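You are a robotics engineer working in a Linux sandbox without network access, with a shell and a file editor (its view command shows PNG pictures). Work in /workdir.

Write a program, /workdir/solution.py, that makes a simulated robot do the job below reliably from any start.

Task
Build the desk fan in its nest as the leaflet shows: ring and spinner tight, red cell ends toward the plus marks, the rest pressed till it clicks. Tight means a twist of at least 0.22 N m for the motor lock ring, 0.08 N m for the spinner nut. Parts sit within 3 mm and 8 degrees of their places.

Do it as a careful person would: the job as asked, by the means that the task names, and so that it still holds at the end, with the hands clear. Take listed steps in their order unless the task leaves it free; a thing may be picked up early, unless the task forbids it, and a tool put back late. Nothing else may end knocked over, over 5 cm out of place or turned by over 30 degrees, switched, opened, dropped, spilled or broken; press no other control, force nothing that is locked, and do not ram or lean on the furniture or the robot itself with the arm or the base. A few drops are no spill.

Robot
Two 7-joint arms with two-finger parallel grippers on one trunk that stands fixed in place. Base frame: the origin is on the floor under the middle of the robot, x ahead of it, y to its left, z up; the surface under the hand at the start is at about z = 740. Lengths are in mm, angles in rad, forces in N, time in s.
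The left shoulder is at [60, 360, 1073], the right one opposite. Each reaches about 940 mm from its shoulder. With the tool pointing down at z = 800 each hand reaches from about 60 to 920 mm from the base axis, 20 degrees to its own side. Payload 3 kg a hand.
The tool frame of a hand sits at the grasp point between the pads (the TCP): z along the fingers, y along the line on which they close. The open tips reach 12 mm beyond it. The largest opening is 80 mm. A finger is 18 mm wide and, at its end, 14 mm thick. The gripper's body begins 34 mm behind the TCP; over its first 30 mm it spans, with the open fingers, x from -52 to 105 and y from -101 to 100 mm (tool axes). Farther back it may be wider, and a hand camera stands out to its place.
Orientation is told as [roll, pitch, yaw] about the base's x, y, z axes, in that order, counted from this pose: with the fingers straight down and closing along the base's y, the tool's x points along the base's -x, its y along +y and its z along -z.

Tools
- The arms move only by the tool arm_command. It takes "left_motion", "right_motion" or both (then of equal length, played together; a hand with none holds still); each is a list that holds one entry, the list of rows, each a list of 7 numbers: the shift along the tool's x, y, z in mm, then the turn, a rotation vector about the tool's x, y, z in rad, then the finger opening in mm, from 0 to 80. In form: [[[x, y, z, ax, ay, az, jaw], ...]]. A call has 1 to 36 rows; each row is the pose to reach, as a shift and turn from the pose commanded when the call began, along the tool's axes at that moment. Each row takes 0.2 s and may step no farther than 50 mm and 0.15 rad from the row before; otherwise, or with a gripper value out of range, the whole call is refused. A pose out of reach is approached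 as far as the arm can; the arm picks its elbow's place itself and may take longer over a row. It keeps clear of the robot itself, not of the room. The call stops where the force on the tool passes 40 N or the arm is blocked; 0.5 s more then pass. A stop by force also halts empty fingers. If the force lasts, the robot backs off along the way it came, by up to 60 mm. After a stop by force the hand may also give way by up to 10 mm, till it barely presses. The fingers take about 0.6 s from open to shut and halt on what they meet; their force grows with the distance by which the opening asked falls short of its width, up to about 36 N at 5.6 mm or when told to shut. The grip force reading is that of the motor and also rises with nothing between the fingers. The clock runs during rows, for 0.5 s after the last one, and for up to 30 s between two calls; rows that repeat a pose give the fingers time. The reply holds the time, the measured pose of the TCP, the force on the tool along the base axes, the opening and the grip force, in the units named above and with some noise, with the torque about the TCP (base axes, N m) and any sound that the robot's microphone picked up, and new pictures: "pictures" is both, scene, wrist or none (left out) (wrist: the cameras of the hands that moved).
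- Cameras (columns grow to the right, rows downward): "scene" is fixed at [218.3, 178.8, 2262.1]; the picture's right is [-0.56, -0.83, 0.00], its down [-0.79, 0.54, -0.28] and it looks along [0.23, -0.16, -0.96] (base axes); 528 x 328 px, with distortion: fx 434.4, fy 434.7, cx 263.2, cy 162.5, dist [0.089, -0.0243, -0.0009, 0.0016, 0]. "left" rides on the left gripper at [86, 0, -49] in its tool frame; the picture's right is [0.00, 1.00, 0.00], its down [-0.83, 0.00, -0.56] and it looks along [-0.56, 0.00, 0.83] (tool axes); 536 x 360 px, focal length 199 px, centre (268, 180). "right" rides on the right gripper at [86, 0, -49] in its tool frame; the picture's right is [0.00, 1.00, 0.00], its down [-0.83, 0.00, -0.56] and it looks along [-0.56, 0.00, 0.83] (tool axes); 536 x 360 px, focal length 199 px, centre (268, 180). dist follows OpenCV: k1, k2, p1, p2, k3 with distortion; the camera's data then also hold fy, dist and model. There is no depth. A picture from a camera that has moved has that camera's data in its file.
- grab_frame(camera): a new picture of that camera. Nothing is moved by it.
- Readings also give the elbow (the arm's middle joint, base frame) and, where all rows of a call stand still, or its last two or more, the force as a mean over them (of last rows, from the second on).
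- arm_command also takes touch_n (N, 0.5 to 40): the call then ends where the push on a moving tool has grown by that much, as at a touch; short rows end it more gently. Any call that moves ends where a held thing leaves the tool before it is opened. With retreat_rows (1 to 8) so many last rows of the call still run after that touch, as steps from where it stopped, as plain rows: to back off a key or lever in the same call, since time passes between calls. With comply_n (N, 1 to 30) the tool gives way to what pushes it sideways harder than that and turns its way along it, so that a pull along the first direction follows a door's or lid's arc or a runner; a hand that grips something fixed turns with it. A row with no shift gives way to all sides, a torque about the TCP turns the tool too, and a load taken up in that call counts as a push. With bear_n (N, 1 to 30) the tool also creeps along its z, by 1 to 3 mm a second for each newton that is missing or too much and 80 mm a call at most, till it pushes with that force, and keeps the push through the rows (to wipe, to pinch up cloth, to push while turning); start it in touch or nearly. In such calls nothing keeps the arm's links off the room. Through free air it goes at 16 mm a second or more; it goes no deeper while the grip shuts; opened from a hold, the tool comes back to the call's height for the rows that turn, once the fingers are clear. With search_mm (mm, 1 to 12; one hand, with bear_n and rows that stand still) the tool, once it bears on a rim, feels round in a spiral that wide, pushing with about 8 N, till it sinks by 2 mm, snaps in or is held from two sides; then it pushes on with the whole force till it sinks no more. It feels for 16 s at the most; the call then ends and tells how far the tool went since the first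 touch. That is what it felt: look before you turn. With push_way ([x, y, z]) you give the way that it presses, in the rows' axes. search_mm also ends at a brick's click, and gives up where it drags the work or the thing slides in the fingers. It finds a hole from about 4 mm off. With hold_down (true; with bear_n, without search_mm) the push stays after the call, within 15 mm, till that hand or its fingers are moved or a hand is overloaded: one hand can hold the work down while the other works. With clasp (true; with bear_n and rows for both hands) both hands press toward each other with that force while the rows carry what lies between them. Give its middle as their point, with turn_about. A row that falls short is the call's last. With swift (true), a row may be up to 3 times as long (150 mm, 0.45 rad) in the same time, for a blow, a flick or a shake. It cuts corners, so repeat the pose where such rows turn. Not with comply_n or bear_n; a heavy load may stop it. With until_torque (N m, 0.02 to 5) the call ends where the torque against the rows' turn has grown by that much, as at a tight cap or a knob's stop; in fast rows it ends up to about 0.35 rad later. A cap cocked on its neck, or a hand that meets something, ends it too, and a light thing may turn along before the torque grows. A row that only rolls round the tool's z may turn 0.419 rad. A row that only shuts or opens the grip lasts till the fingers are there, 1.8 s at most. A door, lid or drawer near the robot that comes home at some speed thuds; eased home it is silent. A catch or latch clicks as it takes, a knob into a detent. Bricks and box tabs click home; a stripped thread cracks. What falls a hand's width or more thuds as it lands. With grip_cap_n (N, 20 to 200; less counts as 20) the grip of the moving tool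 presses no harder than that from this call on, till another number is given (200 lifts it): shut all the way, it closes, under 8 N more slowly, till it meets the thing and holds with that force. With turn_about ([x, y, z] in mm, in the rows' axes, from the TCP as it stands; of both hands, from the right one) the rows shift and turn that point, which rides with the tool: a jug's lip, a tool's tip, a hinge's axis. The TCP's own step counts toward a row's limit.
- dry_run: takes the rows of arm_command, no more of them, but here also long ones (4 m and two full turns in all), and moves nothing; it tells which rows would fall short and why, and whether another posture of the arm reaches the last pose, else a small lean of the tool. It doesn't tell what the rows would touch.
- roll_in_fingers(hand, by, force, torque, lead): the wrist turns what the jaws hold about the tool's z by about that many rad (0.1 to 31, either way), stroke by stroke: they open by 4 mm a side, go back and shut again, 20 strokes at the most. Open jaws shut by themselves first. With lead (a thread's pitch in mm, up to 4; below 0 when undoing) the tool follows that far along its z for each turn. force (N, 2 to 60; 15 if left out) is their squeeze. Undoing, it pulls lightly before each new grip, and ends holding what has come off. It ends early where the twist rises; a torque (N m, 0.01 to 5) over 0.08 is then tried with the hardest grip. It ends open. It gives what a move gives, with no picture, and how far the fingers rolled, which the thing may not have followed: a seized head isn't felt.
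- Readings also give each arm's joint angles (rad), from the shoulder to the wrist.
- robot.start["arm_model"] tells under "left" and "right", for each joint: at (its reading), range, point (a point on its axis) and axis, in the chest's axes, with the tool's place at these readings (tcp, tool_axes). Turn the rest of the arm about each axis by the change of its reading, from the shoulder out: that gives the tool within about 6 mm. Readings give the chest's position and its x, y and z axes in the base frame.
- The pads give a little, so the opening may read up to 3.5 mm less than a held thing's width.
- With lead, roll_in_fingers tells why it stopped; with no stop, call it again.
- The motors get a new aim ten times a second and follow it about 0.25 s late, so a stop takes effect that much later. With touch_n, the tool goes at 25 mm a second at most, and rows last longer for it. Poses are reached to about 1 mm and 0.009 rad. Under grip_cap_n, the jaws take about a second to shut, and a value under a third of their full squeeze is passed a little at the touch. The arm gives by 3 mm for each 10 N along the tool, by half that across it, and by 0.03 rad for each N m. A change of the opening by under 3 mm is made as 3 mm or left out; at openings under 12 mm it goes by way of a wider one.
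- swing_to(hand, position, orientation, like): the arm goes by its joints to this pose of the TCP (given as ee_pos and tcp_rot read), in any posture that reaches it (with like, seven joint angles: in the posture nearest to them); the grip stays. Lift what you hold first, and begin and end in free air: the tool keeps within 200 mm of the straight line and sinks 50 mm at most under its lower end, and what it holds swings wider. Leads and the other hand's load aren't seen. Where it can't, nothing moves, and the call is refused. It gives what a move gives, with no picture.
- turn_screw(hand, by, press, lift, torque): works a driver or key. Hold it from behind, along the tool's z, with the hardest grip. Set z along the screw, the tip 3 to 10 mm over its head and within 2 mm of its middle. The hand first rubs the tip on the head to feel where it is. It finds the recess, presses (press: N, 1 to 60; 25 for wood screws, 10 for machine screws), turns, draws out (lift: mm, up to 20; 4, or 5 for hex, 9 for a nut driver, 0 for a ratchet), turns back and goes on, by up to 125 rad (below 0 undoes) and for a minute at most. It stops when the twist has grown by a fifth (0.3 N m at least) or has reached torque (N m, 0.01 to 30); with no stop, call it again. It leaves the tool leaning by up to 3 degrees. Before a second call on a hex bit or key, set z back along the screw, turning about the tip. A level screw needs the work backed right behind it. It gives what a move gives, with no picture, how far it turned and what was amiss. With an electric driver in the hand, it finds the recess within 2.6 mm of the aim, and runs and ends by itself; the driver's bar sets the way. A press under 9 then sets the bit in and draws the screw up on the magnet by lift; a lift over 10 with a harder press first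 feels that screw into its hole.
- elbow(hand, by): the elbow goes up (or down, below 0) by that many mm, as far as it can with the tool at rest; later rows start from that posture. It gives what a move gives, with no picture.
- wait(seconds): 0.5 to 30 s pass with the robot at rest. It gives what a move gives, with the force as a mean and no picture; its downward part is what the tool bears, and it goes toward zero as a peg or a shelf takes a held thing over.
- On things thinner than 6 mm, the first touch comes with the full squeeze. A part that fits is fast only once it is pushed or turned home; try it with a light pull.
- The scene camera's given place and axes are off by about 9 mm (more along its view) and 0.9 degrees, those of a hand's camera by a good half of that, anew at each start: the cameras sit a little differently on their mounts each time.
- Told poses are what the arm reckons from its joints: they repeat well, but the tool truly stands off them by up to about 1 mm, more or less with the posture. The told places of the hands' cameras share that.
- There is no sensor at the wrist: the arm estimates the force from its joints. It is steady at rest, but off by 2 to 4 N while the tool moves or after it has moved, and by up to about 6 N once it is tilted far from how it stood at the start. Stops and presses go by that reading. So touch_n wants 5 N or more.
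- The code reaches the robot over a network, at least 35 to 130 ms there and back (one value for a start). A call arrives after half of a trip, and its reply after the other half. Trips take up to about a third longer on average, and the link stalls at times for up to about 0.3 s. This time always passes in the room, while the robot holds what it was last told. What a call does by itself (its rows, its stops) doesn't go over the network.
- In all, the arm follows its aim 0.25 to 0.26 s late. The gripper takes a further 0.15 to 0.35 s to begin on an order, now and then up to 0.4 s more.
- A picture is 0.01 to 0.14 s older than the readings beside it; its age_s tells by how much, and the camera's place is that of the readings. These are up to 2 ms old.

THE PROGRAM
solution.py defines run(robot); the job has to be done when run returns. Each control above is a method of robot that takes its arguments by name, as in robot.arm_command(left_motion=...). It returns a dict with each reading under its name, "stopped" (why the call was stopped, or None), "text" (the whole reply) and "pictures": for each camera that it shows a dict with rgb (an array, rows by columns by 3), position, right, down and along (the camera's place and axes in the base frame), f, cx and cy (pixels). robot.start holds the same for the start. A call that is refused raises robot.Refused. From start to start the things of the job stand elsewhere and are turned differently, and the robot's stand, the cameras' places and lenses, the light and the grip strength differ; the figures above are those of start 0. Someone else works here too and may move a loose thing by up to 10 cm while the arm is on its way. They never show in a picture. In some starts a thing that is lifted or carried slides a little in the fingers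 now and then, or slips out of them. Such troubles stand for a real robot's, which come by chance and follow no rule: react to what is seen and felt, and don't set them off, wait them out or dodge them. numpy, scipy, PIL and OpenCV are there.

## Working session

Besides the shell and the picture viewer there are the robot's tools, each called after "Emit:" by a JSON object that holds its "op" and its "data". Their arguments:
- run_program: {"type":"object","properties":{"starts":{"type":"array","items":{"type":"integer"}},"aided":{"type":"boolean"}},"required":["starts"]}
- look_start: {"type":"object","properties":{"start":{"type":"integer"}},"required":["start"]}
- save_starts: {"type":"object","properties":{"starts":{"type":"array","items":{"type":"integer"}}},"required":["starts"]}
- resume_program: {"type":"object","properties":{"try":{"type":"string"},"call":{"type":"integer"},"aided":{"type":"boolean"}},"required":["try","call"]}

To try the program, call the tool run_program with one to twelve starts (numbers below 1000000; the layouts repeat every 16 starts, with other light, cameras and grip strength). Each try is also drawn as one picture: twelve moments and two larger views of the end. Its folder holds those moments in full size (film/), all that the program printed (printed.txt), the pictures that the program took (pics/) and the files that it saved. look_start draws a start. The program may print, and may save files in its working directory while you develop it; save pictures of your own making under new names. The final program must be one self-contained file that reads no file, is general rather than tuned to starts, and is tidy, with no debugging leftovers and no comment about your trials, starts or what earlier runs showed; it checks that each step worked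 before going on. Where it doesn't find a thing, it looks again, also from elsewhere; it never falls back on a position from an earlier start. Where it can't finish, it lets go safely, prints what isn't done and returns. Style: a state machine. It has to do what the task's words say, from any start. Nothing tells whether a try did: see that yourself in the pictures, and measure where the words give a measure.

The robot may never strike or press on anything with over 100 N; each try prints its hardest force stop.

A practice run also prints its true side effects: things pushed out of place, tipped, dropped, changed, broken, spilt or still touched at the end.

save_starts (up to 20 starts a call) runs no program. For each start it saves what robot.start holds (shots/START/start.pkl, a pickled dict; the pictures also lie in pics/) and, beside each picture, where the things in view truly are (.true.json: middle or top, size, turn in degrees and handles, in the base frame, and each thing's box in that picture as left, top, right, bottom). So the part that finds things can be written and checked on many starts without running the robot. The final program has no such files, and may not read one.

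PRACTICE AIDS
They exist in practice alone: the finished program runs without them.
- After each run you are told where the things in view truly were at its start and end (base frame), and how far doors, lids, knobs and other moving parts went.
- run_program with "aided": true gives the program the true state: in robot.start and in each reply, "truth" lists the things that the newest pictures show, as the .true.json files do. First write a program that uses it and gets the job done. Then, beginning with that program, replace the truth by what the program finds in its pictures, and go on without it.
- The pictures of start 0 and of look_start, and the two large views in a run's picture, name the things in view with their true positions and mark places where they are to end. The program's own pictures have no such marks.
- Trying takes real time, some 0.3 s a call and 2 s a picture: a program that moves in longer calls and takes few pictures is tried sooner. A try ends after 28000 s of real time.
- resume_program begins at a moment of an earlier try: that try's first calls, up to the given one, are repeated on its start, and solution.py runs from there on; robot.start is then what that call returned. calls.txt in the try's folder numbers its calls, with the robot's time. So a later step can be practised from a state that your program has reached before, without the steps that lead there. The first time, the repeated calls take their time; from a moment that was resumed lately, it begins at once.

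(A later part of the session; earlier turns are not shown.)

```bash
cd /workdir && cat src/p9_job.py
```

```text
# ---------------------------------------------------------------------------------------------
# The job
# ---------------------------------------------------------------------------------------------

class State(Enum):
    LOCATE = auto()         # find the fan's body
    CALIBRATE = auto()      # find how each hand's camera sits, from the body's marks
    SURVEY = auto()         # map the table
    CHOOSE = auto()         # plan the next part's grip
    MEASURE = auto()        # see where the body now stands in its nest
    APPROACH = auto()       # see the part from close by
    PICK = auto()
    CARRY = auto()
    SET_DOWN = auto()       # put it on the table, for another grip
    INSERT = auto()
    SCREW = auto()
    PRESS = auto()          # press it home and feel that it is there
    RECOVER = auto()
    FINISH = auto()


OVERVIEW = 290.0            # the hand passes over the leaflet at this height
MOST_SETBACKS = 6           # in one step
CALIBRATION_LOOKS = (       # wrist turn, pitch, distance beyond the foot's middle, height
    (0.0, 0.0, 70, 150), (0.0, 0.0, -20, 75), (1.1, 0.0, 20, 110), (2.2, 0.0, -10, 75), (2.2, 0.0, 60, 140),
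    (-1.1, 0.0, 20, 110), (-2.2, 0.0, 60, 140), (-2.2, 0.0, -10, 75))
PROBES = (np.zeros(3), *(reach * heading(2 * PI * (index + reach) / count)
                         for reach, count in ((1.2, 6), (2.3, 10)) for index in range(count)))


class Job:
    def __init__(self, robot):
        self.link = Link(robot)
        self.arms = [Arm(self.link, side) for side in ("left", "right")]
        self.fans = {}          # the body's pose, as each arm reckons it
        self.calibrated = False
        self.parts, self.clutter, self.table = [], Clutter(), None
        self.done = []
        self.plan = None
        self.hold = None        # the held part's pose in the tool's frame
        self.grasp = None       # the picture taken when it was gripped
        self.measurer = None    # the arm that has seen the body since it was last touched
        self.dropped = set()    # the names of parts that may have fallen over
        self.doubted = []       # places where a close look did not bear out the survey
        self.surveys = self.setbacks = 0

    @property
    def step(self):
        return STEPS[len(self.done)]

    @property
    def fan(self):
        return self.fans[self.arms[0]]

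    def run(self):
        state = State.LOCATE
        while state is not State.FINISH:
            try:
                state = getattr(self, state.name.lower())()
            except Setback as setback:
                print(f"{self.step.kind.name}: {setback}")
                self.setbacks += 1
                state = State.RECOVER if self.setbacks <= MOST_SETBACKS + 2 else State.FINISH
        self.finish()

    # Looking

    def use(self, arm):
        for other in self.arms:
            if other is not arm:
                other.park()
        return arm

    def terrain(self, without=None):
        return Terrain(self.clutter, self.fan, self.done, [part for part in self.parts if part is not without])

    def kinds(self, names):
        return [kind for kind in KINDS if kind.name in names and (not kind.fallen or kind.name in self.dropped)]

    def look(self, arm, target, yaw, pitch, ahead, height):
        """A picture, if one can be had, with the TCP `height` over the target and up to `ahead` beyond it."""
        terrain = self.terrain()
        for beyond in np.arange(ahead, -120, -10):
            tool = tool_at(target + beyond * heading(yaw) + height * UP, yaw, pitch)
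            if arm.strain(tool) + terrain.crowding(tool, 80) < 4:
                arm.travel(tool, 80, look=True)
                return [View(arm)]
        return []

    def locate(self):
        for arm, (x, y) in product(self.arms, ((540, 80), (640, 240), (450, -60))):
            self.use(arm).move(tool_at([x, y * arm.sign, TABLE + OVERVIEW], 0.0, 0.3), jaw=80, look=True)
            fan = find_fan(View(arm))
            if fan:
                self.fans = dict.fromkeys(self.arms, fan)
                return State.CALIBRATE
        raise Setback("the fan's body is nowhere to be seen")

    def calibrate(self):
        for arm in self.arms:
            self.use(arm)
            fan, views = self.fan, []
            foot = fan.point([FOOT, 0, 0])
            for turn, *stance in CALIBRATION_LOOKS:
                views += self.look(arm, foot, arm.easy_yaw(foot) + turn, *stance)
            views += self.look(arm, fan.pos, fan.yaw, 0.45, 30, 120)
            for marks, within in ((PLUS_MARKS, 20), (MARKS, 4), (MARKS, 2)):
                fan = measure_marks(views, fan, marks, within, calibrate=True)
                if fan is None:
                    raise Setback(f"the {arm.side} camera does not show the body's marks")
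            self.fans[arm], arm.white = fan, white_of(views, fan)
        self.calibrated = True
        return State.SURVEY

    def survey(self):
        shift = 60 * min(self.surveys, 1) * heading(2.4 * self.surveys)
        self.surveys += 1
        views = []
        for arm in sorted(self.arms, key=lambda arm: arm.parked):
            self.use(arm).rise(TABLE + OVERVIEW - 70)
            for x, y in ((-200, 120), (0, 120), (0, 400), (-200, 400)):
                views += self.look(arm, self.fan.pos + shift + [x, y * arm.sign, 0], 0.0, 0.3, 0, OVERVIEW)
        names = {step.kind.name for step in STEPS[len(self.done):]} | {HOLDER.name}
        self.parts, self.clutter, self.table = map_table(views, self.fan, self.done, self.kinds(names))
        return State.CHOOSE

    def measure(self):
        """The body has some play in its nest, so its marks are seen afresh, from the yaw of the step."""
        plan = self.plan
        arm, fan = plan.arm, self.fans[plan.arm]
        filled = [step.place[1] for step in self.done if step.kind is CELL]
        marks = [mark for mark in PLUS_MARKS + MINUS_MARKS if all(abs(mark.point[1] - y) > 33 for y in filled)]
        if marks:
            views = self.look(arm, fan.point([FOOT, 0, 0]), tool_yaw(plan.moved_to(plan.goal)), 0.0, 20, 120)
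            shift = (measure_marks(views, fan, marks, 3) or fan).then(fan.inverse())
            self.fans = {other: shift.then(pose) for other, pose in self.fans.items()}
            plan.goal = shift.then(plan.goal)
        self.measurer = arm
        return State.APPROACH

    def approach(self):
        plan = self.plan
        arm, part = plan.arm, plan.part
        was, kind = part.pose, part.kind
        height = max(kind.tall + 32, self.terrain().highest(was.pos, was.pos, 60) + 25)
        views = self.look(arm, was.pos, tool_yaw(plan.tool), tool_pitch(plan.tool), 60, height + 10)
        arm.travel(plan.tool.raised(TABLE + height - plan.tool.pos[2]), 80, look=True)
        found = inspect(views + [View(arm)], self.kinds({kind.name}), was.pos)
        if found is None:
            self.doubted.append(was.pos)
            raise Setback("it is not where it was seen")
        turn = wrap(found.pose.yaw - was.yaw, kind.symmetry) if kind.symmetry else 0.0
        if found.kind is not kind or abs(turn) > 0.2:
            part.kind, part.pose = found.kind, found.pose
            return State.CHOOSE
        pose = Pose(found.pose.pos, spin(turn) @ was.rot)
        plan.tool, part.pose = pose.then(was.inverse().then(plan.tool)), pose
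        return State.PICK if self.terrain(without=part).crowding(plan.tool, plan.jaw) < np.inf else State.CHOOSE

    # Planning

    def choose(self):
        step = self.step
        parts = [part for part in self.parts if part.kind.name == step.kind.name]
        if not parts:
            raise Setback("it is nowhere to be seen")
        parts.sort(key=lambda part: (any(apart(part.pose.pos, spot) < 8 for spot in self.doubted), -part.evidence))
        wanted = sum(other.kind is step.kind for other in STEPS[len(self.done):])
        place = self.fan.point([*step.place, 0])
        for part in sorted(parts[:wanted], key=lambda part: apart(part.pose.pos, place)):
            self.plan = best_plan(self.arms, part, step, self.fans, self.terrain(without=part), self.table)
            if self.plan:
                arm = self.use(self.plan.arm)
                return State.MEASURE if self.plan.final and arm is not self.measurer else State.APPROACH
        raise Setback("no hand can take it")

    # Handling

    def pick(self):
        plan = self.plan
        arm, part, grip = plan.arm, plan.part, plan.grip
        arm.move(plan.tool.raised(part.kind.tall - grip.tip + 6), plan.jaw, stride=20)
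        for above in (5, 0):
            if arm.move(plan.tool.raised(above), stride=5, touch=12):
                raise Setback("the fingers met something on their way down")
        arm.grip(0, look=True)
        if abs(arm.opening + 1 - grip.width) > 2.5:
            raise Setback(f"the fingers shut to {arm.opening:.0f} mm, not on the part")
        # The pads have drawn the part to their middle, and squared it if it has flat sides.
        tool = arm.pose
        along = heading(tool_yaw(tool))
        turn = 0 if grip.flats is None else wrap(tool_yaw(tool) - part.pose.yaw - grip.flats, PI)
        pose = part.pose.turned(turn * UP, tool.pos)
        part.pose = Pose(at_height(tool.pos + along * (along @ (pose.pos - tool.pos)), pose.pos[2]), pose.rot)
        self.hold = tool.inverse().then(part.pose)
        self.grasp = View(arm)
        return State.CARRY

    def lower(self, height, **how):
        """Brings the held part this far over its goal."""
        return self.plan.arm.move(self.plan.goal.raised(height).then(self.hold.inverse()), **how)

    def height(self):
        """How far the held part is over its goal."""
        return self.plan.arm.pose.point(self.hold.pos)[2] - self.plan.goal.pos[2]

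    def carry(self):
        plan = self.plan
        arm, part = plan.arm, plan.part
        start = arm.pose.point(self.hold.pos)
        terrain = self.terrain(without=part)
        hand = arm.pose.point(HAND_BODY)[:, 2].min() - start[2]
        clear = max(terrain.highest(start, plan.goal.pos, part.kind.radius + 25) + 12,
                    terrain.highest(start, plan.goal.pos, 125) + 18 - hand, start[2] - TABLE + 15)
        arm.lift(TABLE + clear - start[2], stride=20)
        self.lower(TABLE + clear - plan.goal.pos[2], stride=35)
        return State.INSERT if plan.final else State.SET_DOWN

    def let_go(self, wider):
        arm = self.plan.arm
        arm.grip(self.plan.grip.width + wider)
        self.hold = None
        arm.lift(30, stride=12)

    def set_down(self):
        self.lower(7, stride=15)
        self.lower(-3, stride=2, touch=6)
        self.let_go(min(16, self.plan.jaw - self.plan.grip.width))
        self.plan.part.pose = self.plan.goal
        return State.CHOOSE

    def insert(self):
        plan, step = self.plan, self.step
        arm, place, rim = plan.arm, plan.goal, step.rim - step.seat
        self.lower(rim + 14, stride=15)
        self.lower(rim + 7, stride=5, look=True)
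        View(arm)
        self.link.clicks, self.measurer = 0, None
        for offset in PROBES:
            plan.goal = Pose(place.pos + offset, place.rot)
            self.lower(rim + 2.5, stride=5)
            if not step.thread:
                self.lower(7 if step.kind is CELL else 0, stride=2.5, touch=7)
            arm.bear(min(step.push, 8), rows=10 if step.thread else 6)
            if self.height() < rim - 1.3:
                if step.thread:
                    return State.SCREW
                if step.push > 8:
                    arm.bear(step.push, rows=8)
                if self.height() < rim - 2.5:
                    self.let_go(LET_GO)
                    return State.PRESS
            self.lower(rim + 2.5, stride=5)
        raise Setback("it does not go into its place")

    def screw(self):
        plan = self.plan
        arm = plan.arm
        lead, torque, squeeze = self.step.thread
        centre = plan.goal.then(self.hold.inverse())
        self.hold = None
        stops = 0
        for _ in range(10):
            stopped = arm.call("roll_in_fingers", hand=arm.side, by=3 * PI, force=squeeze, torque=torque, lead=lead)
            arm.jaw = plan.grip.width + 13
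            if stopped and "twist" not in stopped:
                raise Setback(stopped)
            stops += bool(stopped)
            if stops == 2:
                arm.lift(30, stride=12)
                return State.PRESS
            arm.move(centre.raised(arm.pos[2] - centre.pos[2]))
        raise Setback("it does not get tight")

    def press(self):
        plan, step = self.plan, self.step
        arm, fan = plan.arm, self.fans[plan.arm]
        terrain = self.terrain(without=plan.part)
        for side in (1, -1, 1):
            spot = fan.point([step.place[0], step.place[1] + side * step.beside, step.seat + step.kind.tall])
            tool = pressing_pose(arm, spot, (tool_yaw(arm.aim), fan.yaw), terrain)
            arm.travel(tool.raised(step.rim - step.seat + 8 if step.straddle else 22), jaw=step.straddle)
            arm.move(tool.raised(9), stride=7)
            arm.bear(8, rows=10)
            if not step.thread and -3 < arm.pos[2] - tool.pos[2] < step.rim - step.seat - 1.5:
                arm.bear(30, rows=8)
            high = arm.pos[2] - tool.pos[2]
            arm.lift(30, stride=12)
            if high < -2.5:
                raise Setback("it is not in its place")
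            if high < 2 and (self.link.clicks > 0 or not step.click):
                return self.accomplish()
        raise Setback(f"pressed, it stands {high:.1f} mm too high" if high >= 2 else "it does not click")

    def accomplish(self):
        self.parts.remove(self.plan.part)
        self.done.append(self.step)
        self.plan, self.setbacks = None, 0
        return State.FINISH if len(self.done) == len(STEPS) else State.CHOOSE

    # Setbacks and the end

    def recover(self):
        plan = self.plan
        if self.hold is not None and plan.arm.opening > plan.grip.width - 4:
            plan.goal, plan.final = plan.part.pose, False
            self.carry()
            self.set_down()
        elif self.hold is not None:
            self.dropped.add(plan.part.kind.name)
        self.hold = self.plan = None
        for arm in self.arms:
            arm.withdraw()
        if self.setbacks > MOST_SETBACKS:
            return State.FINISH
        return State.SURVEY if self.calibrated else State.LOCATE

    def finish(self):
        for arm in self.arms:
            try:
                if self.hold is not None and arm is self.plan.arm:
                    arm.bear(5, rows=24)
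                arm.withdraw()
                arm.park()
            except Setback as setback:
                print(setback)
        missing = [step.kind.name for step in STEPS[len(self.done):]]
        print("Not done: " + ", ".join(missing) if missing else "The fan is built.")


def run(robot):
    Job(robot).run()
```

```bash
cd /workdir && cat src/p2_arm.py src/p3_map.py src/p4_plan.py
```

```text
# ---------------------------------------------------------------------------------------------
# The arms
# ---------------------------------------------------------------------------------------------

TOOL_DOWN = np.diag([-1.0, 1.0, -1.0])
TIP = 12.0                  # the fingertips reach so far beyond the TCP
LET_GO = 7.5                # the fingers open by so much to leave a part in its place
TRAVEL = TABLE + 150        # an empty hand passes over everything on the table at this height


def tool_at(pos, yaw, pitch=0.0):
    """A tool pose; a positive pitch raises the camera's side of the hand."""
    c, s = np.cos(pitch), np.sin(pitch)
    return Pose(np.asarray(pos, float), spin(yaw) @ np.array([[c, 0, s], [0, 1, 0], [-s, 0, c]]) @ TOOL_DOWN)


def tool_yaw(tool):
    return float(np.arctan2(-tool.rot[0, 1], tool.rot[1, 1]))


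def tool_pitch(tool):
    return float(np.arctan2(tool.rot[2, 0], -tool.rot[2, 2]))


def alike(one, other, angle):
    """Whether two poses differ by less than this turn."""
    return np.trace(one.rot.T @ other.rot) > 1 + 2 * np.cos(angle)


class Link:
    """The robot and its latest reply."""

    def __init__(self, robot):
        self.robot = robot
        self.reply = robot.start
        self.clicks = 0

    def call(self, control, **arguments):
        try:
            self.reply = getattr(self.robot, control)(**arguments)
        except self.robot.Refused as refusal:
            raise Setback(f"{control} was refused: {refusal}") from None
        heard = str(self.reply.get("heard", ""))
        self.clicks += ("snap" in heard or "click" in heard) - ("pop" in heard)
        return self.reply["stopped"] or ""


class Arm:
    def __init__(self, link, side):
        self.link, self.side = link, side
        self.sign = 1 if side == "left" else -1
        self.shoulder = np.add(link.reply["chest position"], link.reply["arm_model"][side]["point"][0])
        self.aim = self.pose    # the pose that was last commanded, as far as it is known
        self.jaw = 80.0
        self.parked = False
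        self.home = link.reply[f"{side}_joint angles"]
        self.mount = Pose(np.zeros(3), np.eye(3))   # its camera's true pose, from the told one
        self.white = np.ones(3, np.float32)         # the tint in which that camera shows grey

    def reading(self, name):
        return np.array(self.link.reply[f"{self.side}_{name}"], float)

    @property
    def pose(self):
        return Pose(self.pos, Rotation.from_euler("xyz", self.reading("tcp_rot")).as_matrix() @ TOOL_DOWN)

    @property
    def pos(self):
        return self.reading("ee_pos")

    @property
    def opening(self):
        return float(self.reading("grip_width"))

    def azimuth(self, pos):
        return np.arctan2(pos[1] - self.shoulder[1], pos[0] - self.shoulder[0])

    def easy_yaw(self, pos):
        """The tool's yaw at which the last joint stands in the middle of its range."""
        return self.azimuth(pos) - self.sign * PI / 4

    def wrist_turn(self, tool):
        return wrap(tool_yaw(tool) - self.easy_yaw(tool.pos))

    def strain(self, tool):
        """0 for an easy pose, more toward the arm's limits, infinite beyond them."""
        axis = tool.rot[:, 2]
        to_shoulder = self.shoulder - (tool.pos - 207 * axis)
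        along = to_shoulder @ axis
        stretch = np.hypot(along, np.linalg.norm(to_shoulder - along * axis) - 88)
        turn = abs(self.wrist_turn(tool))
        if not 250 < stretch < 708 or turn > 2.6:
            return np.inf
        return max(0, stretch - 680) / 15 + max(0, 290 - stretch) / 20 + 2 * max(0, turn - 2.0)

    def path(self, goal, stride):
        """Poses from the aim to the goal, eased in and out, turning the way that the wrist allows."""
        start = self.aim
        turn = self.wrist_turn(goal) - self.wrist_turn(start) + self.azimuth(goal.pos) - self.azimuth(start.pos)
        lean = Rotation.from_matrix(start.rot.T @ spin(-turn) @ goal.rot).as_rotvec()
        need = max(np.linalg.norm(goal.pos - start.pos) / stride, (abs(turn) + np.linalg.norm(lean)) / 0.14)
        count = max(1, int(np.ceil(need)))
        pace = np.ones(count) if count < 3 else np.r_[0.35, 0.7, np.ones(count - 2), 0.7, 0.35]
        return [Pose(start.pos + (goal.pos - start.pos) * share,
                     spin(turn * share) @ start.rot @ Rotation.from_rotvec(lean * share).as_matrix())
                for share in np.cumsum(pace) / pace.sum()]

    def call(self, control, **arguments):
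        self.parked = False
        stopped = self.link.call(control, **arguments)
        if stopped or control != "arm_command":
            self.aim = self.pose
        if "left the tool" in stopped:
            raise Setback("the part slipped out of the fingers")
        return stopped

    def play(self, poses, look=False, **options):
        steps = [self.aim.inverse().then(pose) for pose in poses]
        rows = [[*map(float, np.r_[step.pos, Rotation.from_matrix(step.rot).as_rotvec()]), float(self.jaw)]
                for step in steps]
        if look:
            options["pictures"] = "wrist"
        stopped = self.call("arm_command", **{f"{self.side}_motion": [rows]}, **options)
        if not stopped:
            # Friction leaves the arm a little off its aim, so a small gap is only partly believed.
            aim, pose = poses[-1], self.pose
            gap, twist = pose.pos - aim.pos, Rotation.from_matrix(aim.rot.T @ pose.rot).as_rotvec()
            trust = 1.0 if np.linalg.norm(gap) > 2 or np.linalg.norm(twist) > 0.02 else 0.3
            self.aim = Pose(aim.pos + trust * gap, aim.rot @ Rotation.from_rotvec(trust * twist).as_matrix())
        return stopped

    def move(self, goal, jaw=None, stride=45.0, look=False, touch=None):
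        """Moves in a straight line; with `touch`, tells whether it ended at one."""
        if jaw is not None:
            self.jaw = min(jaw, 80.0)
        options = {"touch_n": touch} if touch else {}
        for _ in range(4):
            poses = self.path(goal, stride)
            count = min(len(poses), 20 if abs(self.wrist_turn(goal) - self.wrist_turn(self.aim)) > 1.6 else 35)
            last = count == len(poses)
            stopped = self.play(poses[:count] + poses[-1:] * (look and last), look and last, **options)
            if stopped and not touch:
                raise Setback(f"the {self.side} hand was stopped: {stopped}")
            if stopped or last and np.linalg.norm(self.pos - goal.pos) < 6 and alike(self.pose, goal, 0.06):
                return bool(stopped)
        raise Setback(f"the {self.side} hand does not get where it should")

    def lift(self, by, stride=25.0):
        self.move(self.aim.raised(by), stride=stride)

    def rise(self, z, stride=45.0):
        if self.aim.pos[2] < z - 1:
            self.lift(z - self.aim.pos[2], stride)

    def travel(self, goal, jaw=None, look=False):
        """Takes the empty hand to a pose by way of free air."""
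        if apart(goal.pos, self.pos) > 90 or not alike(self.aim, goal, 0.32):
            self.rise(TRAVEL)
            if goal.pos[2] < TRAVEL - 5:
                self.move(goal.raised(TRAVEL - goal.pos[2]), jaw)
        self.move(goal, jaw, look=look)

    def grip(self, jaw, look=False):
        self.jaw = min(jaw, 80.0)
        self.play([self.aim] * 3, look)

    def bear(self, force, rows=6, **options):
        """Pushes straight down with this force."""
        way = [float(v) for v in -UP @ self.aim.rot]
        stopped = self.play([self.aim] * rows, bear_n=force, push_way=way, **options)
        self.aim = self.aim.raised(self.pos[2] - self.aim.pos[2])
        return stopped

    def withdraw(self):
        """Lets go, rises to free air and takes an easy posture there."""
        if not self.parked:
            self.grip(self.opening + LET_GO)
            self.lift(max(0, TRAVEL - self.aim.pos[2]) / 2)
            self.park()
            self.call("swing_to", hand=self.side, position=self.pos.tolist(), orientation=[0, 0, 0], like=self.home)
            self.parked = True

    def park(self):
        if not self.parked:
            self.rise(TRAVEL + 40)
            self.move(tool_at([400, 560 * self.sign, TABLE + 310], 0.0), jaw=80)
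            self.parked = True


# ---------------------------------------------------------------------------------------------
# The map's grid
# ---------------------------------------------------------------------------------------------

CELL_SIZE = 2.5
MAP_CORNER = np.array([150.0, -800.0])
MAP_SHAPE = (400, 680)


def cells(points):
    index = np.rint((np.asarray(points)[..., :2] - MAP_CORNER) / CELL_SIZE).astype(int)
    return np.clip(index, 0, np.array(MAP_SHAPE) - 1)


def cell_point(index):
    return np.insert(np.asarray(index) * CELL_SIZE + MAP_CORNER, 2, TABLE, axis=-1)


GRID = cell_point(np.moveaxis(np.indices(MAP_SHAPE), 0, -1))


# ---------------------------------------------------------------------------------------------
# Room for the hand
# ---------------------------------------------------------------------------------------------

HAND_BODY = np.vstack([
    lattice(np.linspace(-19, 19, 5), np.linspace(-100, 100, 21), -35),
    lattice((-23, 23), np.linspace(-103, 103, 21), (-42, -75)),
    lattice((-53, -42, -31), np.linspace(-20, 20, 5), -47),
    lattice(np.linspace(30, 104, 9), np.linspace(-18, 18, 5), -44),
    lattice(114, (-18, 0, 18), -68),
    lathe((55, -110), (55, -200))[::2], lathe((94, -122))])
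FINGER = np.vstack([lattice((-9, -3, 3, 9), (0, 7, 14), TIP), lattice((-9, 0, 9), (15,), -4),
                    lattice((-10, 0, 10), (20,), -14), lattice((-11, 0, 11), (26,), -25)])


def finger_points(jaw):
    finger = FINGER + [0, jaw / 2, 0]
    return np.vstack([finger, finger * [1, -1, 1]])


def post(radius, tall, x=0.0, y=0.0):
    return (x, y, 0, 0, radius, tall)


def slab(x0, x1, half_width, tall, y=0.0):
    return ((x0 + x1) / 2, y, (x1 - x0) / 2, half_width, 0, tall)


DOME = ((74.5, 8), (72, 14), (69, 18), (64, 22), (56, 26), (47, 30), (35, 33), (21.5, 40), (4, 46))


def bulk(kind):
    """A part as upright blocks: x, y, half length, half width, rounding, height."""
    if kind is GUARD:
        return [*(post(*ring) for ring in DOME), *(post(10, 4, x, y) for x, y in CORNERS)]
    if kind is MOTOR:
        return [slab(-14, 14, 17, 25), post(5, 58)]
    if kind is BOARD:
        return [slab(-21, 21, 16, 12), post(3, 32)]
    if kind.half[0] == kind.half[1]:
        return [post(kind.half[0], kind.tall)]
    return [slab(-kind.half[0], kind.half[0], kind.half[1], kind.tall)]


def fan_bulk(done):
    """The nest and the fan, as far as the steps `done` have built it."""
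    blocks = [slab(-165, 70, 115, 6), slab(FOOT - 24, FOOT + 24, 100, 16), slab(FOOT - 12, FOOT + 12, 12, 26, -88),
              slab(FOOT - 12, FOOT + 12, 12, 26, 88), slab(FOOT + 25, 0, 19, 40), post(74.5, 46),
              *(slab(-158, -90, 10, 15, y) for y in (-72, 72)), slab(FOOT - 10, FOOT + 10, 110, 15),
              *(post(10, 46, x, y) for x, y in CORNERS), *(post(3.5, 59, x, y) for x, y in CORNERS)]
    for step in done:
        if step.kind is GUARD:
            blocks += [(*block[:5], block[5] + step.seat) for block in bulk(GUARD)]
        elif step.kind is CELL:
            blocks.append(slab(FOOT - 9, FOOT + 9, 32.5, step.seat + CELL.tall, step.place[1]))
        elif step.kind is COVER:
            blocks.append(slab(FOOT - 24, FOOT + 24, 100, step.seat + COVER.tall))
        else:
            radius = 3 if step.kind in (MOTOR, BOARD) else step.kind.half[0]
            blocks.append(post(radius, step.seat + step.kind.tall, *step.place))
    return blocks


class Clutter:
    """Things that are no part of the kit, as layers: their tops, and each cell's distance from them."""

    def __init__(self, heights=np.zeros(MAP_SHAPE)):
        levels = (0, 14, 30, 45, 60, 78, 98, 118, 145, 175, 205, 240, 270)
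        layers = [(top, heights > floor) for floor, top in zip(levels, levels[1:]) if (heights > floor).any()]
        self.tops = [top for top, _ in layers]
        self.gaps = np.zeros((*MAP_SHAPE, len(layers)), np.float32)
        for index, (_, layer) in enumerate(layers):
            self.gaps[..., index] = ndimage.distance_transform_edt(~layer) * CELL_SIZE


class Terrain:
    """What stands on the table."""

    def __init__(self, clutter, fan, done, parts):
        self.clutter = clutter
        rows = []
        for pose, blocks in [(fan, fan_bulk(done))] + [(part.pose, bulk(part.kind)) for part in parts]:
            for x, y, *shape in blocks:
                rows.append([*pose.point([x, y, 0])[:2], np.cos(pose.yaw), np.sin(pose.yaw), *shape])
        self.blocks = np.array(rows)
        self.tops = np.r_[self.blocks[:, 7], clutter.tops]

    def gaps(self, points):
        """The level distance from each point to each thing."""
        x, y, cos, sin, length, width, rounding, _ = self.blocks.T
        dx, dy = points[:, :1] - x, points[:, 1:2] - y
        beyond = np.hypot(np.maximum(abs(dx * cos + dy * sin) - length, 0), np.maximum(abs(dy * cos - dx * sin) - width, 0))
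        return np.hstack([np.maximum(beyond - rounding, 0), self.clutter.gaps[tuple(cells(points).T)]])

    def clearance(self, points):
        over = np.maximum(points[:, 2:] - TABLE - self.tops, 0)
        return float(np.hypot(self.gaps(points), over).min())

    def crowding(self, tool, jaw=None):
        """0 for a hand with room round it, more for a tight spot, infinite if it would touch."""
        points = tool.point(HAND_BODY)
        body = min(self.clearance(points), points[:, 2].min() - TABLE)
        fingers = np.inf if jaw is None else self.clearance(tool.point(finger_points(jaw)))
        if body < 2 or fingers < 1.5:
            return np.inf
        return 5 * max(0, 1 - body / 14) ** 2 + 4 * max(0, 1 - fingers / 7) ** 2

    def highest(self, start, end, radius):
        """The top of whatever lies within `radius` of a line."""
        near = self.gaps(np.linspace(start, end, 60)).min(axis=0) < radius
        return float(self.tops[near].max(initial=0))


# ---------------------------------------------------------------------------------------------
# Choosing grips
# ---------------------------------------------------------------------------------------------

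@dataclass
class Plan:
    """How a hand takes a part, and where it puts it: in its place, or down for another grip."""
    arm: Arm
    part: Part
    grip: Grip
    tool: Pose
    jaw: float
    cost: float
    goal: Pose = None
    final: bool = True

    def moved_to(self, pose):
        """The tool's pose with the part at this one."""
        squared = self.part.pose.turned(self.grip.skew * UP, self.tool.pos)
        return pose.then(squared.inverse().then(self.tool))


PITCHES = (0.0, -0.13, 0.13, -0.24, 0.26, 0.45, 0.65)
TURNS = wrap(np.arange(24) * PI / 12)


def effort(arm, tool):
    """The strain of coming down to a pose."""
    return arm.strain(tool) + arm.strain(tool.raised(50))


def picks(arms, part, terrain, pitches=PITCHES, fitting=False):
    """The ways in which a part can be taken, easiest first."""
    found = []
    for grip in part.kind.grips:
        if fitting and not grip.fits:
            continue
        yaws = part.pose.yaw + (TURNS if grip.flats is None else grip.flats + grip.skew + np.array([0, PI]))
        span = grip.width + 25 * abs(grip.skew)
        for pitch in pitches:
            lift = grip.tip + TIP * np.cos(pitch) + 9 * abs(np.sin(pitch))
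            for yaw, along in ((yaw, along) for yaw in yaws for along in grip.along):
                tool = tool_at(part.pose.pos + lift * UP + along * heading(yaw - grip.skew), yaw, pitch)
                efforts = [effort(arm, tool) for arm in arms]
                if min(efforts) == np.inf:
                    continue
                jaw = min(80.0, span + 16)
                crowding = terrain.crowding(tool, jaw)
                if crowding > 0:
                    crowding, jaw = min((crowding, jaw), (terrain.crowding(tool, span + 8) + 0.5, span + 8))
                cost = crowding + grip.cost + 8 * abs(pitch) + abs(along) / 60
                found += [Plan(arm, part, grip, tool, jaw, cost + extra)
                          for arm, extra in zip(arms, efforts) if cost + extra < np.inf]
    return sorted(found, key=lambda plan: plan.cost)


def place_of(step, fan, turn=0.0):
    return fan.then(Pose(np.array([*step.place, step.seat]), spin(step.turn + turn)))


def stance_cost(plan, step, tool, terrain):
    """How well a tool pose suits a step."""
    cost = effort(plan.arm, tool) + (1.0 if step.thread else 0.2) * abs(plan.arm.wrist_turn(tool))
    if cost == np.inf:
        return cost
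    if step.place == (0, 0):
        return cost + terrain.crowding(tool)
    return cost + 0.5 * terrain.crowding(tool.raised(6 if step.lean else 0), plan.grip.width + LET_GO)


def fitting_plan(arms, part, step, fans, terrain):
    """The easiest way to take the part straight to its place, or None."""
    kind, best, stances = part.kind, None, {}
    turns = np.arange(0, 2 * PI - 0.01, kind.symmetry) if kind.symmetry else TURNS
    for pick in picks(arms, part, terrain, PITCHES[:1 if step.thread else 5], fitting=True):
        if best and pick.cost > best.cost:
            break
        arm, fan = pick.arm, fans[pick.arm]
        for turn in turns:
            goal = place_of(step, fan, turn)
            goal = goal.turned(-step.lean * fan.rot[:, 1], goal.pos + kind.tall / 2 * UP)
            end = pick.moved_to(goal)
            key = (arm, *np.round(end.rot[:, 0], 2), *np.round(end.pos / 3))
            if key not in stances:
                stances[key] = stance_cost(pick, step, end, terrain)
            cost = pick.cost + stances[key] + 0.15 * abs(arm.wrist_turn(end) - arm.wrist_turn(pick.tool))
            if cost < (best.cost if best else np.inf):
                best = replace(pick, goal=goal, cost=cost)
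    return best


def free_spots(arms, part, terrain, table):
    """Places on the table with room for the part and the hand, best first."""
    spots = cell_point(np.argwhere(table[::8, ::8]) * 8)
    room = terrain.gaps(spots).min(axis=1) - part.kind.radius
    ranked = []
    for spot, spare in zip(spots[room > 15], room[room > 15]):
        strain = min(arm.strain(tool_at(spot + 20 * UP, arm.azimuth(spot))) for arm in arms)
        if strain < np.inf:
            ranked.append((strain + apart(spot, part.pose.pos) / 400 + max(0, 90 - spare) / 30, spot))
    return sorted(ranked, key=lambda entry: entry[0])


def relay_plan(arms, part, step, fans, terrain, table):
    """A way to move the part to a free spot from where it can be taken to its place, or None."""
    kind = part.kind
    options = picks(arms, part, terrain)
    options = [pick for arm in arms for pick in [pick for pick in options if pick.arm is arm][:6]]
    places = {arm: place_of(step, fans[arm]).pos + 25 * UP for arm in arms}
    fitters = [arm for arm in arms if arm.strain(tool_at(places[arm], arm.azimuth(places[arm]))) < 2] or arms
    best, tried = None, 0
    for spot_cost, spot in free_spots(fitters, part, terrain, table):
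        if not options or tried == 30 or best and (tried >= 4 or spot_cost > best.cost):
            break
        ways = []
        for pick, turn in ((pick, turn) for pick in options for turn in TURNS[::2]):
            goal = Pose(spot, spin(part.pose.yaw + turn))
            end = pick.moved_to(goal)
            cost = pick.cost + spot_cost + effort(pick.arm, end) + 0.15 * abs(turn)
            if cost < np.inf:
                cost += terrain.crowding(end, min(80.0, pick.grip.width + 16))
                ways.append(replace(pick, goal=goal, cost=cost, final=False))
        onward = {}
        for way in sorted(ways, key=lambda way: way.cost):
            if way.cost >= (best.cost if best else np.inf):
                break
            key = round(way.goal.yaw, 2) if kind.symmetry else 0
            if key not in onward:
                onward[key] = fitting_plan(fitters, Part(kind, way.goal), step, fans, terrain)
                if onward[key] and way.cost + onward[key].cost < (best.cost if best else np.inf):
                    best = replace(way, cost=way.cost + onward[key].cost)
        tried += bool(onward)
    return best


def best_plan(arms, part, step, fans, terrain, table):
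    """The part goes straight to its place, unless it is much easier by way of a free spot."""
    plan = fitting_plan(arms, part, step, fans, terrain)
    if plan is None or plan.cost > 7:
        relay = relay_plan(arms, part, step, fans, terrain, table)
        if relay and (plan is None or relay.cost + 4 < plan.cost):
            return relay
    return plan


def pressing_pose(arm, spot, yaws, terrain):
    """The easiest pose in which the fingertips, or their lower edge, lie on a spot."""
    tools = []
    for yaw, pitch in product(yaws, PITCHES[:5]):
        rot = tool_at(spot, yaw, pitch).rot
        tools.append(Pose(spot - rot @ [-8 * np.sign(pitch), 0, TIP], rot))
    return min(tools, key=lambda tool: effort(arm, tool) + terrain.crowding(tool) + 12 * abs(tool_pitch(tool))
               + 0.2 * abs(arm.wrist_turn(tool) - arm.wrist_turn(arm.aim)))
```

```bash
cd /workdir && cat src/p6_view.py src/p7_find.py src/p8_table.py
```

```text
# ---------------------------------------------------------------------------------------------
# Pictures
# ---------------------------------------------------------------------------------------------

def sample(image, pixels):
    """The image's values at these pixels; beyond its border they repeat."""
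    flat = np.asarray(pixels, np.float32).reshape(-1, pixels.shape[-2], 2)
    values = cv2.remap(image, flat, None, cv2.INTER_LINEAR, borderMode=cv2.BORDER_REPLICATE)
    return values.reshape(pixels.shape[:-1] + image.shape[2:])


def blur(image, sigma):
    return cv2.GaussianBlur(image, (0, 0), sigma)


def summit(values, index):
    """Where, to a fraction of a step, a row of values peaks beside this index."""
    if not 0 < index < len(values) - 1:
        return float(index)
    before, top, after = values[index - 1:index + 2]
    return index + float(np.clip(0.5 * (before - after) / min(before - 2 * top + after, -1e-9), -0.5, 0.5))


class View:
    """A picture from a hand's camera."""

    def __init__(self, arm):
        picture = arm.link.reply["pictures"][arm.side]
        self.arm, self.tool, self.opening = arm, arm.pose, arm.opening
        self.rgb = picture["rgb"].astype(np.float32)
        self.focal, self.centre = picture["f"], np.array([picture["cx"], picture["cy"]])
        axes = np.column_stack([picture[name] for name in ("right", "down", "along")])
        self.told = Pose(np.array(picture["position"], float), Rotation.from_matrix(axes).as_matrix())
        self.open = self.unmasked()
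        self.masks = {}

    @property
    def camera(self):
        return self.told.then(self.arm.mount)

    def project(self, points, camera=None):
        local = (camera or self.camera).local(points)
        return self.centre + self.focal * local[..., :2] / np.maximum(local[..., 2:], 1)

    def cast(self, pixels, z):
        """The points at this height that the pixels show."""
        camera = self.camera
        rays = np.insert((np.asarray(pixels) - self.centre) / self.focal, 2, 1, axis=-1) @ camera.rot.T
        return camera.pos + rays * (z - camera.pos[2]) / np.minimum(rays[..., 2:], -1e-3)

    def unmasked(self):
        """The pixels that the hand's own fingers leave free."""
        mask = np.zeros(self.rgb.shape[:2], np.uint8)
        mask[2:-10, 2:-2] = 1
        for piece, side in product(FINGER_PIECES, (1, -1)):
            corners = self.project(self.tool.point((piece + [0, self.opening / 2, 0]) * [1, side, 1]))
            cv2.fillConvexPoly(mask, cv2.convexHull(np.clip(corners, -2000, 2000).astype(np.int32)), 0)
        return mask

    def shows(self, pixels):
        column, row = np.moveaxis(np.rint(np.clip(pixels, 0, np.array(self.open.shape[::-1]) - 1)).astype(int), -1, 0)
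        return self.open[row, column] > 0

    @cached_property
    def tones(self):
        """Each pixel in the terms of Colour."""
        smooth = blur(self.rgb, 0.7) / self.arm.white
        logs = np.log(smooth + 4)
        red, blue = logs[..., 0] - logs[..., 1], logs[..., 2] - logs[..., 1]
        table = smooth[(red < -0.35) & (blue < -0.14) & (self.open > 0), 1]
        return red, blue, smooth.max(axis=2) / (np.median(table) if len(table) > 500 else 85)

    def mask(self, colours):
        """1 for the pixels that have one of these colours."""
        if colours not in self.masks:
            self.masks[colours] = np.any([
                np.all([(low <= tone) & (tone < high) for tone, (low, high) in zip(self.tones, colour.value)], axis=0)
                for colour in colours], axis=0).astype(np.float32)
        return self.masks[colours]

    def field(self, patch):
        """An image that is higher by about 1 inside the patch than outside."""
        return self.mask(patch.colours) if patch.colours else 4 * self.channels["dark"]

    @cached_property
    def channels(self):
        """Redness, yellowness and darkness, for finding the fan's marks."""
        red, green, blue = np.log(np.moveaxis(self.rgb, -1, 0) + 12)
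        return {"red": red - green, "yellow": (red + green) / 2 - blue, "dark": -(red + green) / 2}


FINGER_PIECES = (np.vstack([lattice((-10, 10), (0, 16), 13), lattice((-10, 10), (0, 19), -12)]),
                 np.vstack([lattice((-11, 11), (7, 19), -8), lattice((-13, 13), (12, 31), -24),
                            lattice((-14, 14), (10, 31), -40)]))


# ---------------------------------------------------------------------------------------------
# The fan's marks
# ---------------------------------------------------------------------------------------------

@dataclass(frozen=True)
class Mark:
    """Paint or metal that lies flat in the fan's body."""
    point: tuple
    channel: str
    bars: tuple             # the half sizes of the rectangles that it is made of, and their offset in y

    def template(self, grain, reach=9):
        x, y = np.mgrid[-reach:reach + grain / 2:grain, -reach:reach + grain / 2:grain]
        cover = [np.clip((a - abs(x)) / grain + 0.5, 0, 1) * np.clip((b - abs(y - at)) / grain + 0.5, 0, 1)
                 for a, b, at in self.bars]
        return blur(np.max(cover, axis=0).astype(np.float32), 0.6 / grain)


PLUS_MARKS = tuple(Mark((FOOT, y, 8.8), "red", ((5.5, 1.2, 0), (1.2, 5.5, 0))) for y in (-73, 45))
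MINUS_MARKS = tuple(Mark((FOOT, y, 8.8), "dark", ((5.5, 1.2, 0),)) for y in (-45, 73))
PADS = Mark((0, 0, 8.8), "yellow", ((2.5, 2, -6), (2.5, 2, 6)))
MARKS = (*PLUS_MARKS, *MINUS_MARKS, PADS)


def spot_mark(view, fan, mark, within):
    """The pixel at which a mark shows within so many mm of its place, and how well it matches."""
    grain, reach = 0.4, 9.2
    steps = np.arange(-round((reach + within) / grain), round((reach + within) / grain) + 1) * grain
    pixels = view.project(fan.point(mark.point + lattice(steps, steps, 0)))
    flat = sample(view.channels[mark.channel], pixels.reshape(len(steps), len(steps), 2))
    match = cv2.matchTemplate(flat, mark.template(grain, reach), cv2.TM_CCOEFF_NORMED)
    row, column = np.unravel_index(match.argmax(), match.shape)
    shift = np.array([summit(match[:, column], row), summit(match[row], column)]) - (len(match) - 1) / 2
    found = mark.point + np.r_[shift * grain, 0]
    whole = view.shows(view.project(fan.point(found + lattice((-7, 0, 7), (-7, 0, 7), 0)))).all()
    return view.project(fan.point(found)), match.max() * whole


def find_fan(view):
    """The body's rough pose, from two plus marks that have their minus marks beside them, or None."""
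    first, second = (np.array(mark.point) for mark in PLUS_MARKS)
    red = blur(view.channels["red"], 1.3) - blur(view.channels["red"], 4)
    pale = blur(view.rgb.min(axis=2), 5) > 1.6 * np.median(view.rgb.min(axis=2))
    peaks = (red == ndimage.maximum_filter(red, 9)) & (red > 0.03) & pale & (view.open > 0)
    best, best_match = None, 0.5
    for a, b in permutations(view.cast(np.argwhere(peaks)[:, ::-1], TABLE + first[2]), 2):
        if abs(apart(a, b) - apart(first, second)) < 8 and apart(a, view.camera.pos) < 300:
            rot = spin(np.arctan2(a[0] - b[0], b[1] - a[1]))
            fan = Pose((a + b - rot @ (first + second)) / 2, rot)
            match = min(spot_mark(view, fan, mark, 3)[1] for mark in PLUS_MARKS + MINUS_MARKS)
            if match > best_match:
                best, best_match = fan, match
    return best


def measure_marks(views, fan, marks, within, calibrate=False):
    """The body's pose from its marks, or None; it may also find how the camera sits on its mount."""
    sightings = [(view, mark, pixel) for view, mark in product(views, marks)
                 for pixel, match in [spot_mark(view, fan, mark, within)] if match > 0.7]
    if len(sightings) < (8 if calibrate else 2):
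        return None
    arm = views[0].arm

    def unpack(values):
        mount = Pose(values[3:6], Rotation.from_rotvec(values[6:] / 500).as_matrix()) if calibrate else arm.mount
        return Pose(fan.pos + [values[0], values[1], 0], spin(values[2] / 200) @ fan.rot), mount

    def misses(values):
        body, mount = unpack(values)
        gaps = [view.project(body.point(mark.point), view.told.then(mount)) - pixel for view, mark, pixel in sightings]
        return np.r_[np.ravel(gaps), values / (40 if calibrate else 3)]

    result = least_squares(misses, np.zeros(9 if calibrate else 3), loss="soft_l1", f_scale=0.5)
    if np.median(abs(result.fun)) > 1.0:
        return None
    body, arm.mount = unpack(result.x)
    return body


def white_of(views, fan):
    """The tint in which a camera shows the grey nest plate."""
    shades = []
    for view in views:
        pixels = view.project(fan.point(lattice(np.arange(-84, 50, 6), (-108, -100, -92, 92, 100, 108), 6)))
        shades += list(sample(view.rgb, pixels)[view.shows(pixels)])
    shades = np.array([shade for shade in shades if shade.max() < 245]) + 1
    return np.median(shades / shades[:, 1:2], axis=0).astype(np.float32)



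# ---------------------------------------------------------------------------------------------
# Finding parts
# ---------------------------------------------------------------------------------------------

def in_front(view, corners, near=30.0):
    """The corners of a convex shape, cut off where it comes too near the camera's plane."""
    depths = view.camera.local(corners)[:, 2] - near
    far = depths >= 0
    share = (depths[far, None] / (depths[far, None] - depths[~far]))[..., None]
    cuts = corners[far, None] * (1 - share) + corners[~far] * share
    return np.vstack([corners[far], cuts.reshape(-1, 3)])


def outline(view, patch, pose):
    """Points along a patch's outline, their pixels and outward normals, as far as the view shows them."""
    corners = pose.point(patch.corners)
    sight = view.camera.pos - corners.mean(axis=0)
    turned_away = patch.facing is not None and pose.rot @ patch.facing @ sight < 0.3 * np.linalg.norm(sight)
    corners = in_front(view, corners)
    if turned_away or len(corners) < 3:
        return np.zeros((0, 3)), np.zeros((0, 2)), np.zeros((0, 2))
    pixels = view.project(corners)
    hull = cv2.convexHull(pixels.astype(np.float32), returnPoints=False).ravel()
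    hull = np.r_[hull, hull[0]]
    sides = np.diff(pixels[hull], axis=0)
    lengths = np.linalg.norm(sides, axis=1) + 1e-9
    ends = np.r_[0, np.cumsum(lengths)]
    count = int(np.clip(ends[-1] / 2.5, 10, 160))
    stops = (np.arange(count) + 0.5) * ends[-1] / count
    side = np.searchsorted(ends, stops) - 1
    share = ((stops - ends[side]) / lengths[side])[:, None]
    points = corners[hull[side]] * (1 - share) + corners[hull[side + 1]] * share
    normals = sides[side, ::-1] * [1, -1] / lengths[side, None]
    pixels = view.project(points)
    shown = view.shows(pixels + 2 * normals) & view.shows(pixels - 2 * normals)
    return points[shown], pixels[shown], normals[shown]


def likeness(views, kind, pose):
    """For each patch in view, from 0 to 1, how well the pictures agree with it."""
    scores = []
    for patch in kind.looks:
        edges, fills = [], []
        for view in views:
            _, pixels, normals = outline(view, patch, pose)
            if len(pixels):
                field = view.field(patch)
                middle = view.project(pose.point(patch.corners.mean(axis=0)))
                depth = np.minimum(2.0, 0.6 * np.linalg.norm(pixels - middle, axis=1, keepdims=True))
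                inside, outside = sample(field, pixels - depth * normals), sample(field, pixels + 2.5 * normals)
                edges += list(np.clip(inside - outside, 0, 1) if patch.edged else np.ones(len(pixels)))
                within = np.vstack([middle + share * (pixels - middle) for share in (0.45, 0.75)])
                fills += list(sample(field, within)[view.shows(within)])
        if len(edges) >= 6:
            scores.append(np.mean(edges) * (np.mean(fills) if patch.filled and fills else 1))
        else:
            scores.append(np.nan)
    return np.array(scores)


def edge_offsets(view, patch, pixels, normals, within):
    """How far along each normal the patch's edge is seen, and whether it is."""
    steps = np.arange(-within - 2.0, within + 2.1, 0.5)
    rays = pixels[:, None] + steps[:, None] * normals[:, None]
    shades, field = sample(view.rgb, rays), sample(view.field(patch), rays)
    slope = np.linalg.norm(shades[:, 5:-3] - shades[:, 3:-5], axis=2)
    agrees = np.clip(field[:, :-8] - field[:, 8:], 0, 1) * view.shows(rays[:, 4:-4])
    best = np.argmax(np.sqrt(slope) * agrees * np.exp(-(steps[4:-4] / within) ** 2 / 2), axis=1)
    offsets = np.array([summit(row, index) for row, index in zip(slope, best)]) / 2 - within
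    return offsets, agrees[np.arange(len(best)), best] > 0.5


def align(views, kind, pose, ways=None, turning=None, spans=(7, 4, 2.5, 2.5)):
    """The pose, shifted along `ways` and turned about the vertical, that lays the outlines on the edges seen."""
    ways = np.eye(3)[:2] if ways is None else np.array(ways)
    turning = kind.symmetry > 0 if turning is None else turning
    for within in spans:
        rates, offsets = [], []
        for view, patch in product(views, [patch for patch in kind.looks if patch.edged]):
            points, pixels, normals = outline(view, patch, pose)
            if len(points):
                offset, seen = edge_offsets(view, patch, pixels, normals, within)
                motions = [*ways, np.cross(UP, points - pose.pos) / 50 * turning]
                rate = [((view.project(points + motion) - pixels) * normals).sum(axis=1) for motion in motions]
                rates += list(np.transpose(rate)[seen])
                offsets += list(offset[seen])
        if len(offsets) < 6:
            break
        rates, offsets, change = np.array(rates), np.array(offsets), np.zeros(len(ways) + 1)
        for scale in (within, within / 2, 0.7, 0.7):
            weighted = rates.T / (1 + ((offsets - rates @ change) / scale) ** 2)
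            change = np.linalg.solve(weighted @ rates + 0.1 * np.eye(len(change)), weighted @ offsets)
        pose = Pose(pose.pos + change[:-1] @ ways, spin(change[-1] / 50) @ pose.rot)
    return pose


def overhead(views, field, points):
    """A field of the pictures as it would be seen from above at these points; steep views count most."""
    total, weight = np.zeros((2, *points.shape[:2]), np.float32)
    for view in views:
        pixels = view.project(points)
        sight = view.camera.pos - points
        steep = (sight[..., 2] ** 2 / (sight ** 2).sum(axis=2)) ** 3 * view.shows(pixels)
        total += steep * sample(field(view), pixels)
        weight += steep
    return total / (weight + 1e-4)


def stencil(corners):
    """Two filters: the mean inside this outline, and the mean in a band round it."""
    size = int(np.linalg.norm(corners[:, :2], axis=1).max() / CELL_SIZE) + 6
    blob = np.zeros((2 * size + 1, 2 * size + 1), np.uint8)
    cv2.fillConvexPoly(blob, cv2.convexHull(np.rint(corners[:, 1::-1] / CELL_SIZE + size).astype(np.int32)), 1)
    gap = ndimage.distance_transform_edt(blob == 0)
    band = (gap > 1.5) & (gap < 4)
    return np.float32(blob / blob.sum()), np.float32(band / band.sum())


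def candidates(views, kind, grid, ground, allowed):
    """Points of a grid at which a part of this kind may stand, with bare ground round it."""
    key = kind.looks[0]
    flat = overhead(views, lambda view: view.field(key), grid + key.corners[:, 2].mean() * UP)
    answers = []
    for yaw in np.arange(16) * PI / 16 if abs(kind.half[0] - kind.half[1]) > 5 else [0]:
        blob, band = stencil(key.corners @ spin(yaw).T)
        answers.append(cv2.filter2D(flat, -1, blob - band) * np.minimum(2 * cv2.filter2D(ground, -1, band), 1))
    answer = blur(np.max(answers, axis=0), 0.8)
    peaks = (answer == ndimage.maximum_filter(answer, 9)) & (answer > 0.2) & allowed
    return grid[peaks][np.argsort(-answer[peaks])[:10]]


def examine(views, kind, point):
    """The part of this kind that best fits the pictures near a point."""
    views = [view for view in views if len(outline(view, kind.looks[0], Pose(point, np.eye(3)))[0]) >= 6]
    views = sorted(views, key=lambda view: np.linalg.norm(view.camera.pos - point))[:3]
    poses = [Pose(point, spin(yaw)) for yaw in np.arange(0, kind.symmetry or 0.1, PI / 18)]
    pose = align(views, kind, max(poses, key=lambda pose: np.nansum(likeness(views[:2], kind, pose))))
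    scores = likeness(views, kind, pose)
    faces = np.array([not patch.edged for patch in kind.looks[1:]], bool)
    key = scores[0] * np.nanprod(scores[1:][faces])
    return Part(kind, pose, float(key - 0.25 + np.nansum(scores[1:][~faces] - 0.25)) if key > 0.35 else 0.0)


def inspect(views, kinds, near):
    """The part that close pictures show about this point, or None."""
    starts = near + np.array([(0, 0, 0), (5, 0, 0), (-5, 0, 0), (0, 5, 0), (0, -5, 0)])
    part = max((examine(views, kind, start) for kind in kinds for start in starts), key=lambda part: part.evidence)
    return part if part.evidence > 0.25 else None


def find_parts(views, kinds, grid, allowed=True):
    """The parts that the pictures show on a grid; of two that would overlap, the likelier counts."""
    ground = overhead(views, lambda view: view.mask((GREEN,)), grid)
    guesses = [examine(views, kind, point)
               for kind in kinds for point in candidates(views, kind, grid, ground, allowed)]
    parts = []
    for guess in sorted(guesses, key=lambda part: -part.evidence):
        if guess.evidence > 0.25 and not any(part.covers(guess.pose.pos, 5) or guess.covers(part.pose.pos, 5)
                                          for part in parts):
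            parts.append(guess)
    return parts


# ---------------------------------------------------------------------------------------------
# The table
# ---------------------------------------------------------------------------------------------

FLAT_THING, CARTON, LEAFLET, LEAFLET_SLOPE = 14.0, 118.0, 270.0, 1.45


def bare_cells(views):
    """The map's cells in which some picture shows the table's own top."""
    bare = np.zeros(MAP_SHAPE, bool)
    for view in views:
        pixels = view.project(GRID)
        bare |= (sample(view.mask((GREEN,)), pixels) > 0.5) & view.shows(pixels)
    return bare


def table_top(bare):
    """The rectangle round the largest bare stretch."""
    labels, count = ndimage.label(ndimage.binary_opening(bare, iterations=3))
    if not count:
        raise Setback("the table is not to be seen")
    largest = np.argwhere(labels == 1 + np.bincount(labels.ravel())[1:].argmax())
    corners = cv2.boxPoints(cv2.minAreaRect(largest[:, ::-1].astype(np.int32)))
    return cv2.fillConvexPoly(np.zeros(MAP_SHAPE, np.uint8), corners.astype(np.int32), 1) > 0


def large_things(views, unknown):
    """The height of each cell under the things at the table's back: a brown carton and the leaning leaflet."""
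    labels, _ = ndimage.label(ndimage.binary_opening(unknown, iterations=7))
    large = (labels > 0) & (np.bincount(labels.ravel())[labels] * CELL_SIZE ** 2 > 12000)
    large = ndimage.maximum_filter(ndimage.binary_dilation(large, iterations=7, mask=unknown), 5)
    brown = blur(overhead(views, lambda view: view.mask((GOLD, ORANGE)), GRID) * large, 8) > 0.15
    ramp = np.minimum(5 + LEAFLET_SLOPE * CELL_SIZE * np.cumsum(large, axis=0), LEAFLET)
    return large * np.where(brown, CARTON, ramp)


def map_table(views, fan, done, kinds):
    """The loose parts, the clutter, and the cells on which a part may be set down."""
    def clear_of(parts, margin):
        gaps = Terrain(Clutter(), fan, done, parts).gaps(GRID[::2, ::2].reshape(-1, 3)).min(axis=1)
        return (gaps > margin).reshape(GRID[::2, ::2].shape[:2]).repeat(2, axis=0).repeat(2, axis=1)

    bare = bare_cells(views)
    top = table_top(bare)
    inner = ndimage.binary_erosion(top, iterations=3)
    parts = find_parts(views, [kind for kind in kinds if kind.radius > 55], GRID, inner & clear_of([], 2))
    heights = large_things(views, inner & ~bare & clear_of(parts, 15))
    parts += find_parts(views, [kind for kind in kinds if kind.radius <= 55], GRID,
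                        inner & clear_of(parts, 2) & (heights == 0))
    flat = ndimage.binary_opening(inner & ~bare & clear_of(parts, 12), iterations=4)
    return parts, Clutter(np.maximum(heights, FLAT_THING * flat)), ndimage.binary_erosion(top, iterations=16)
```

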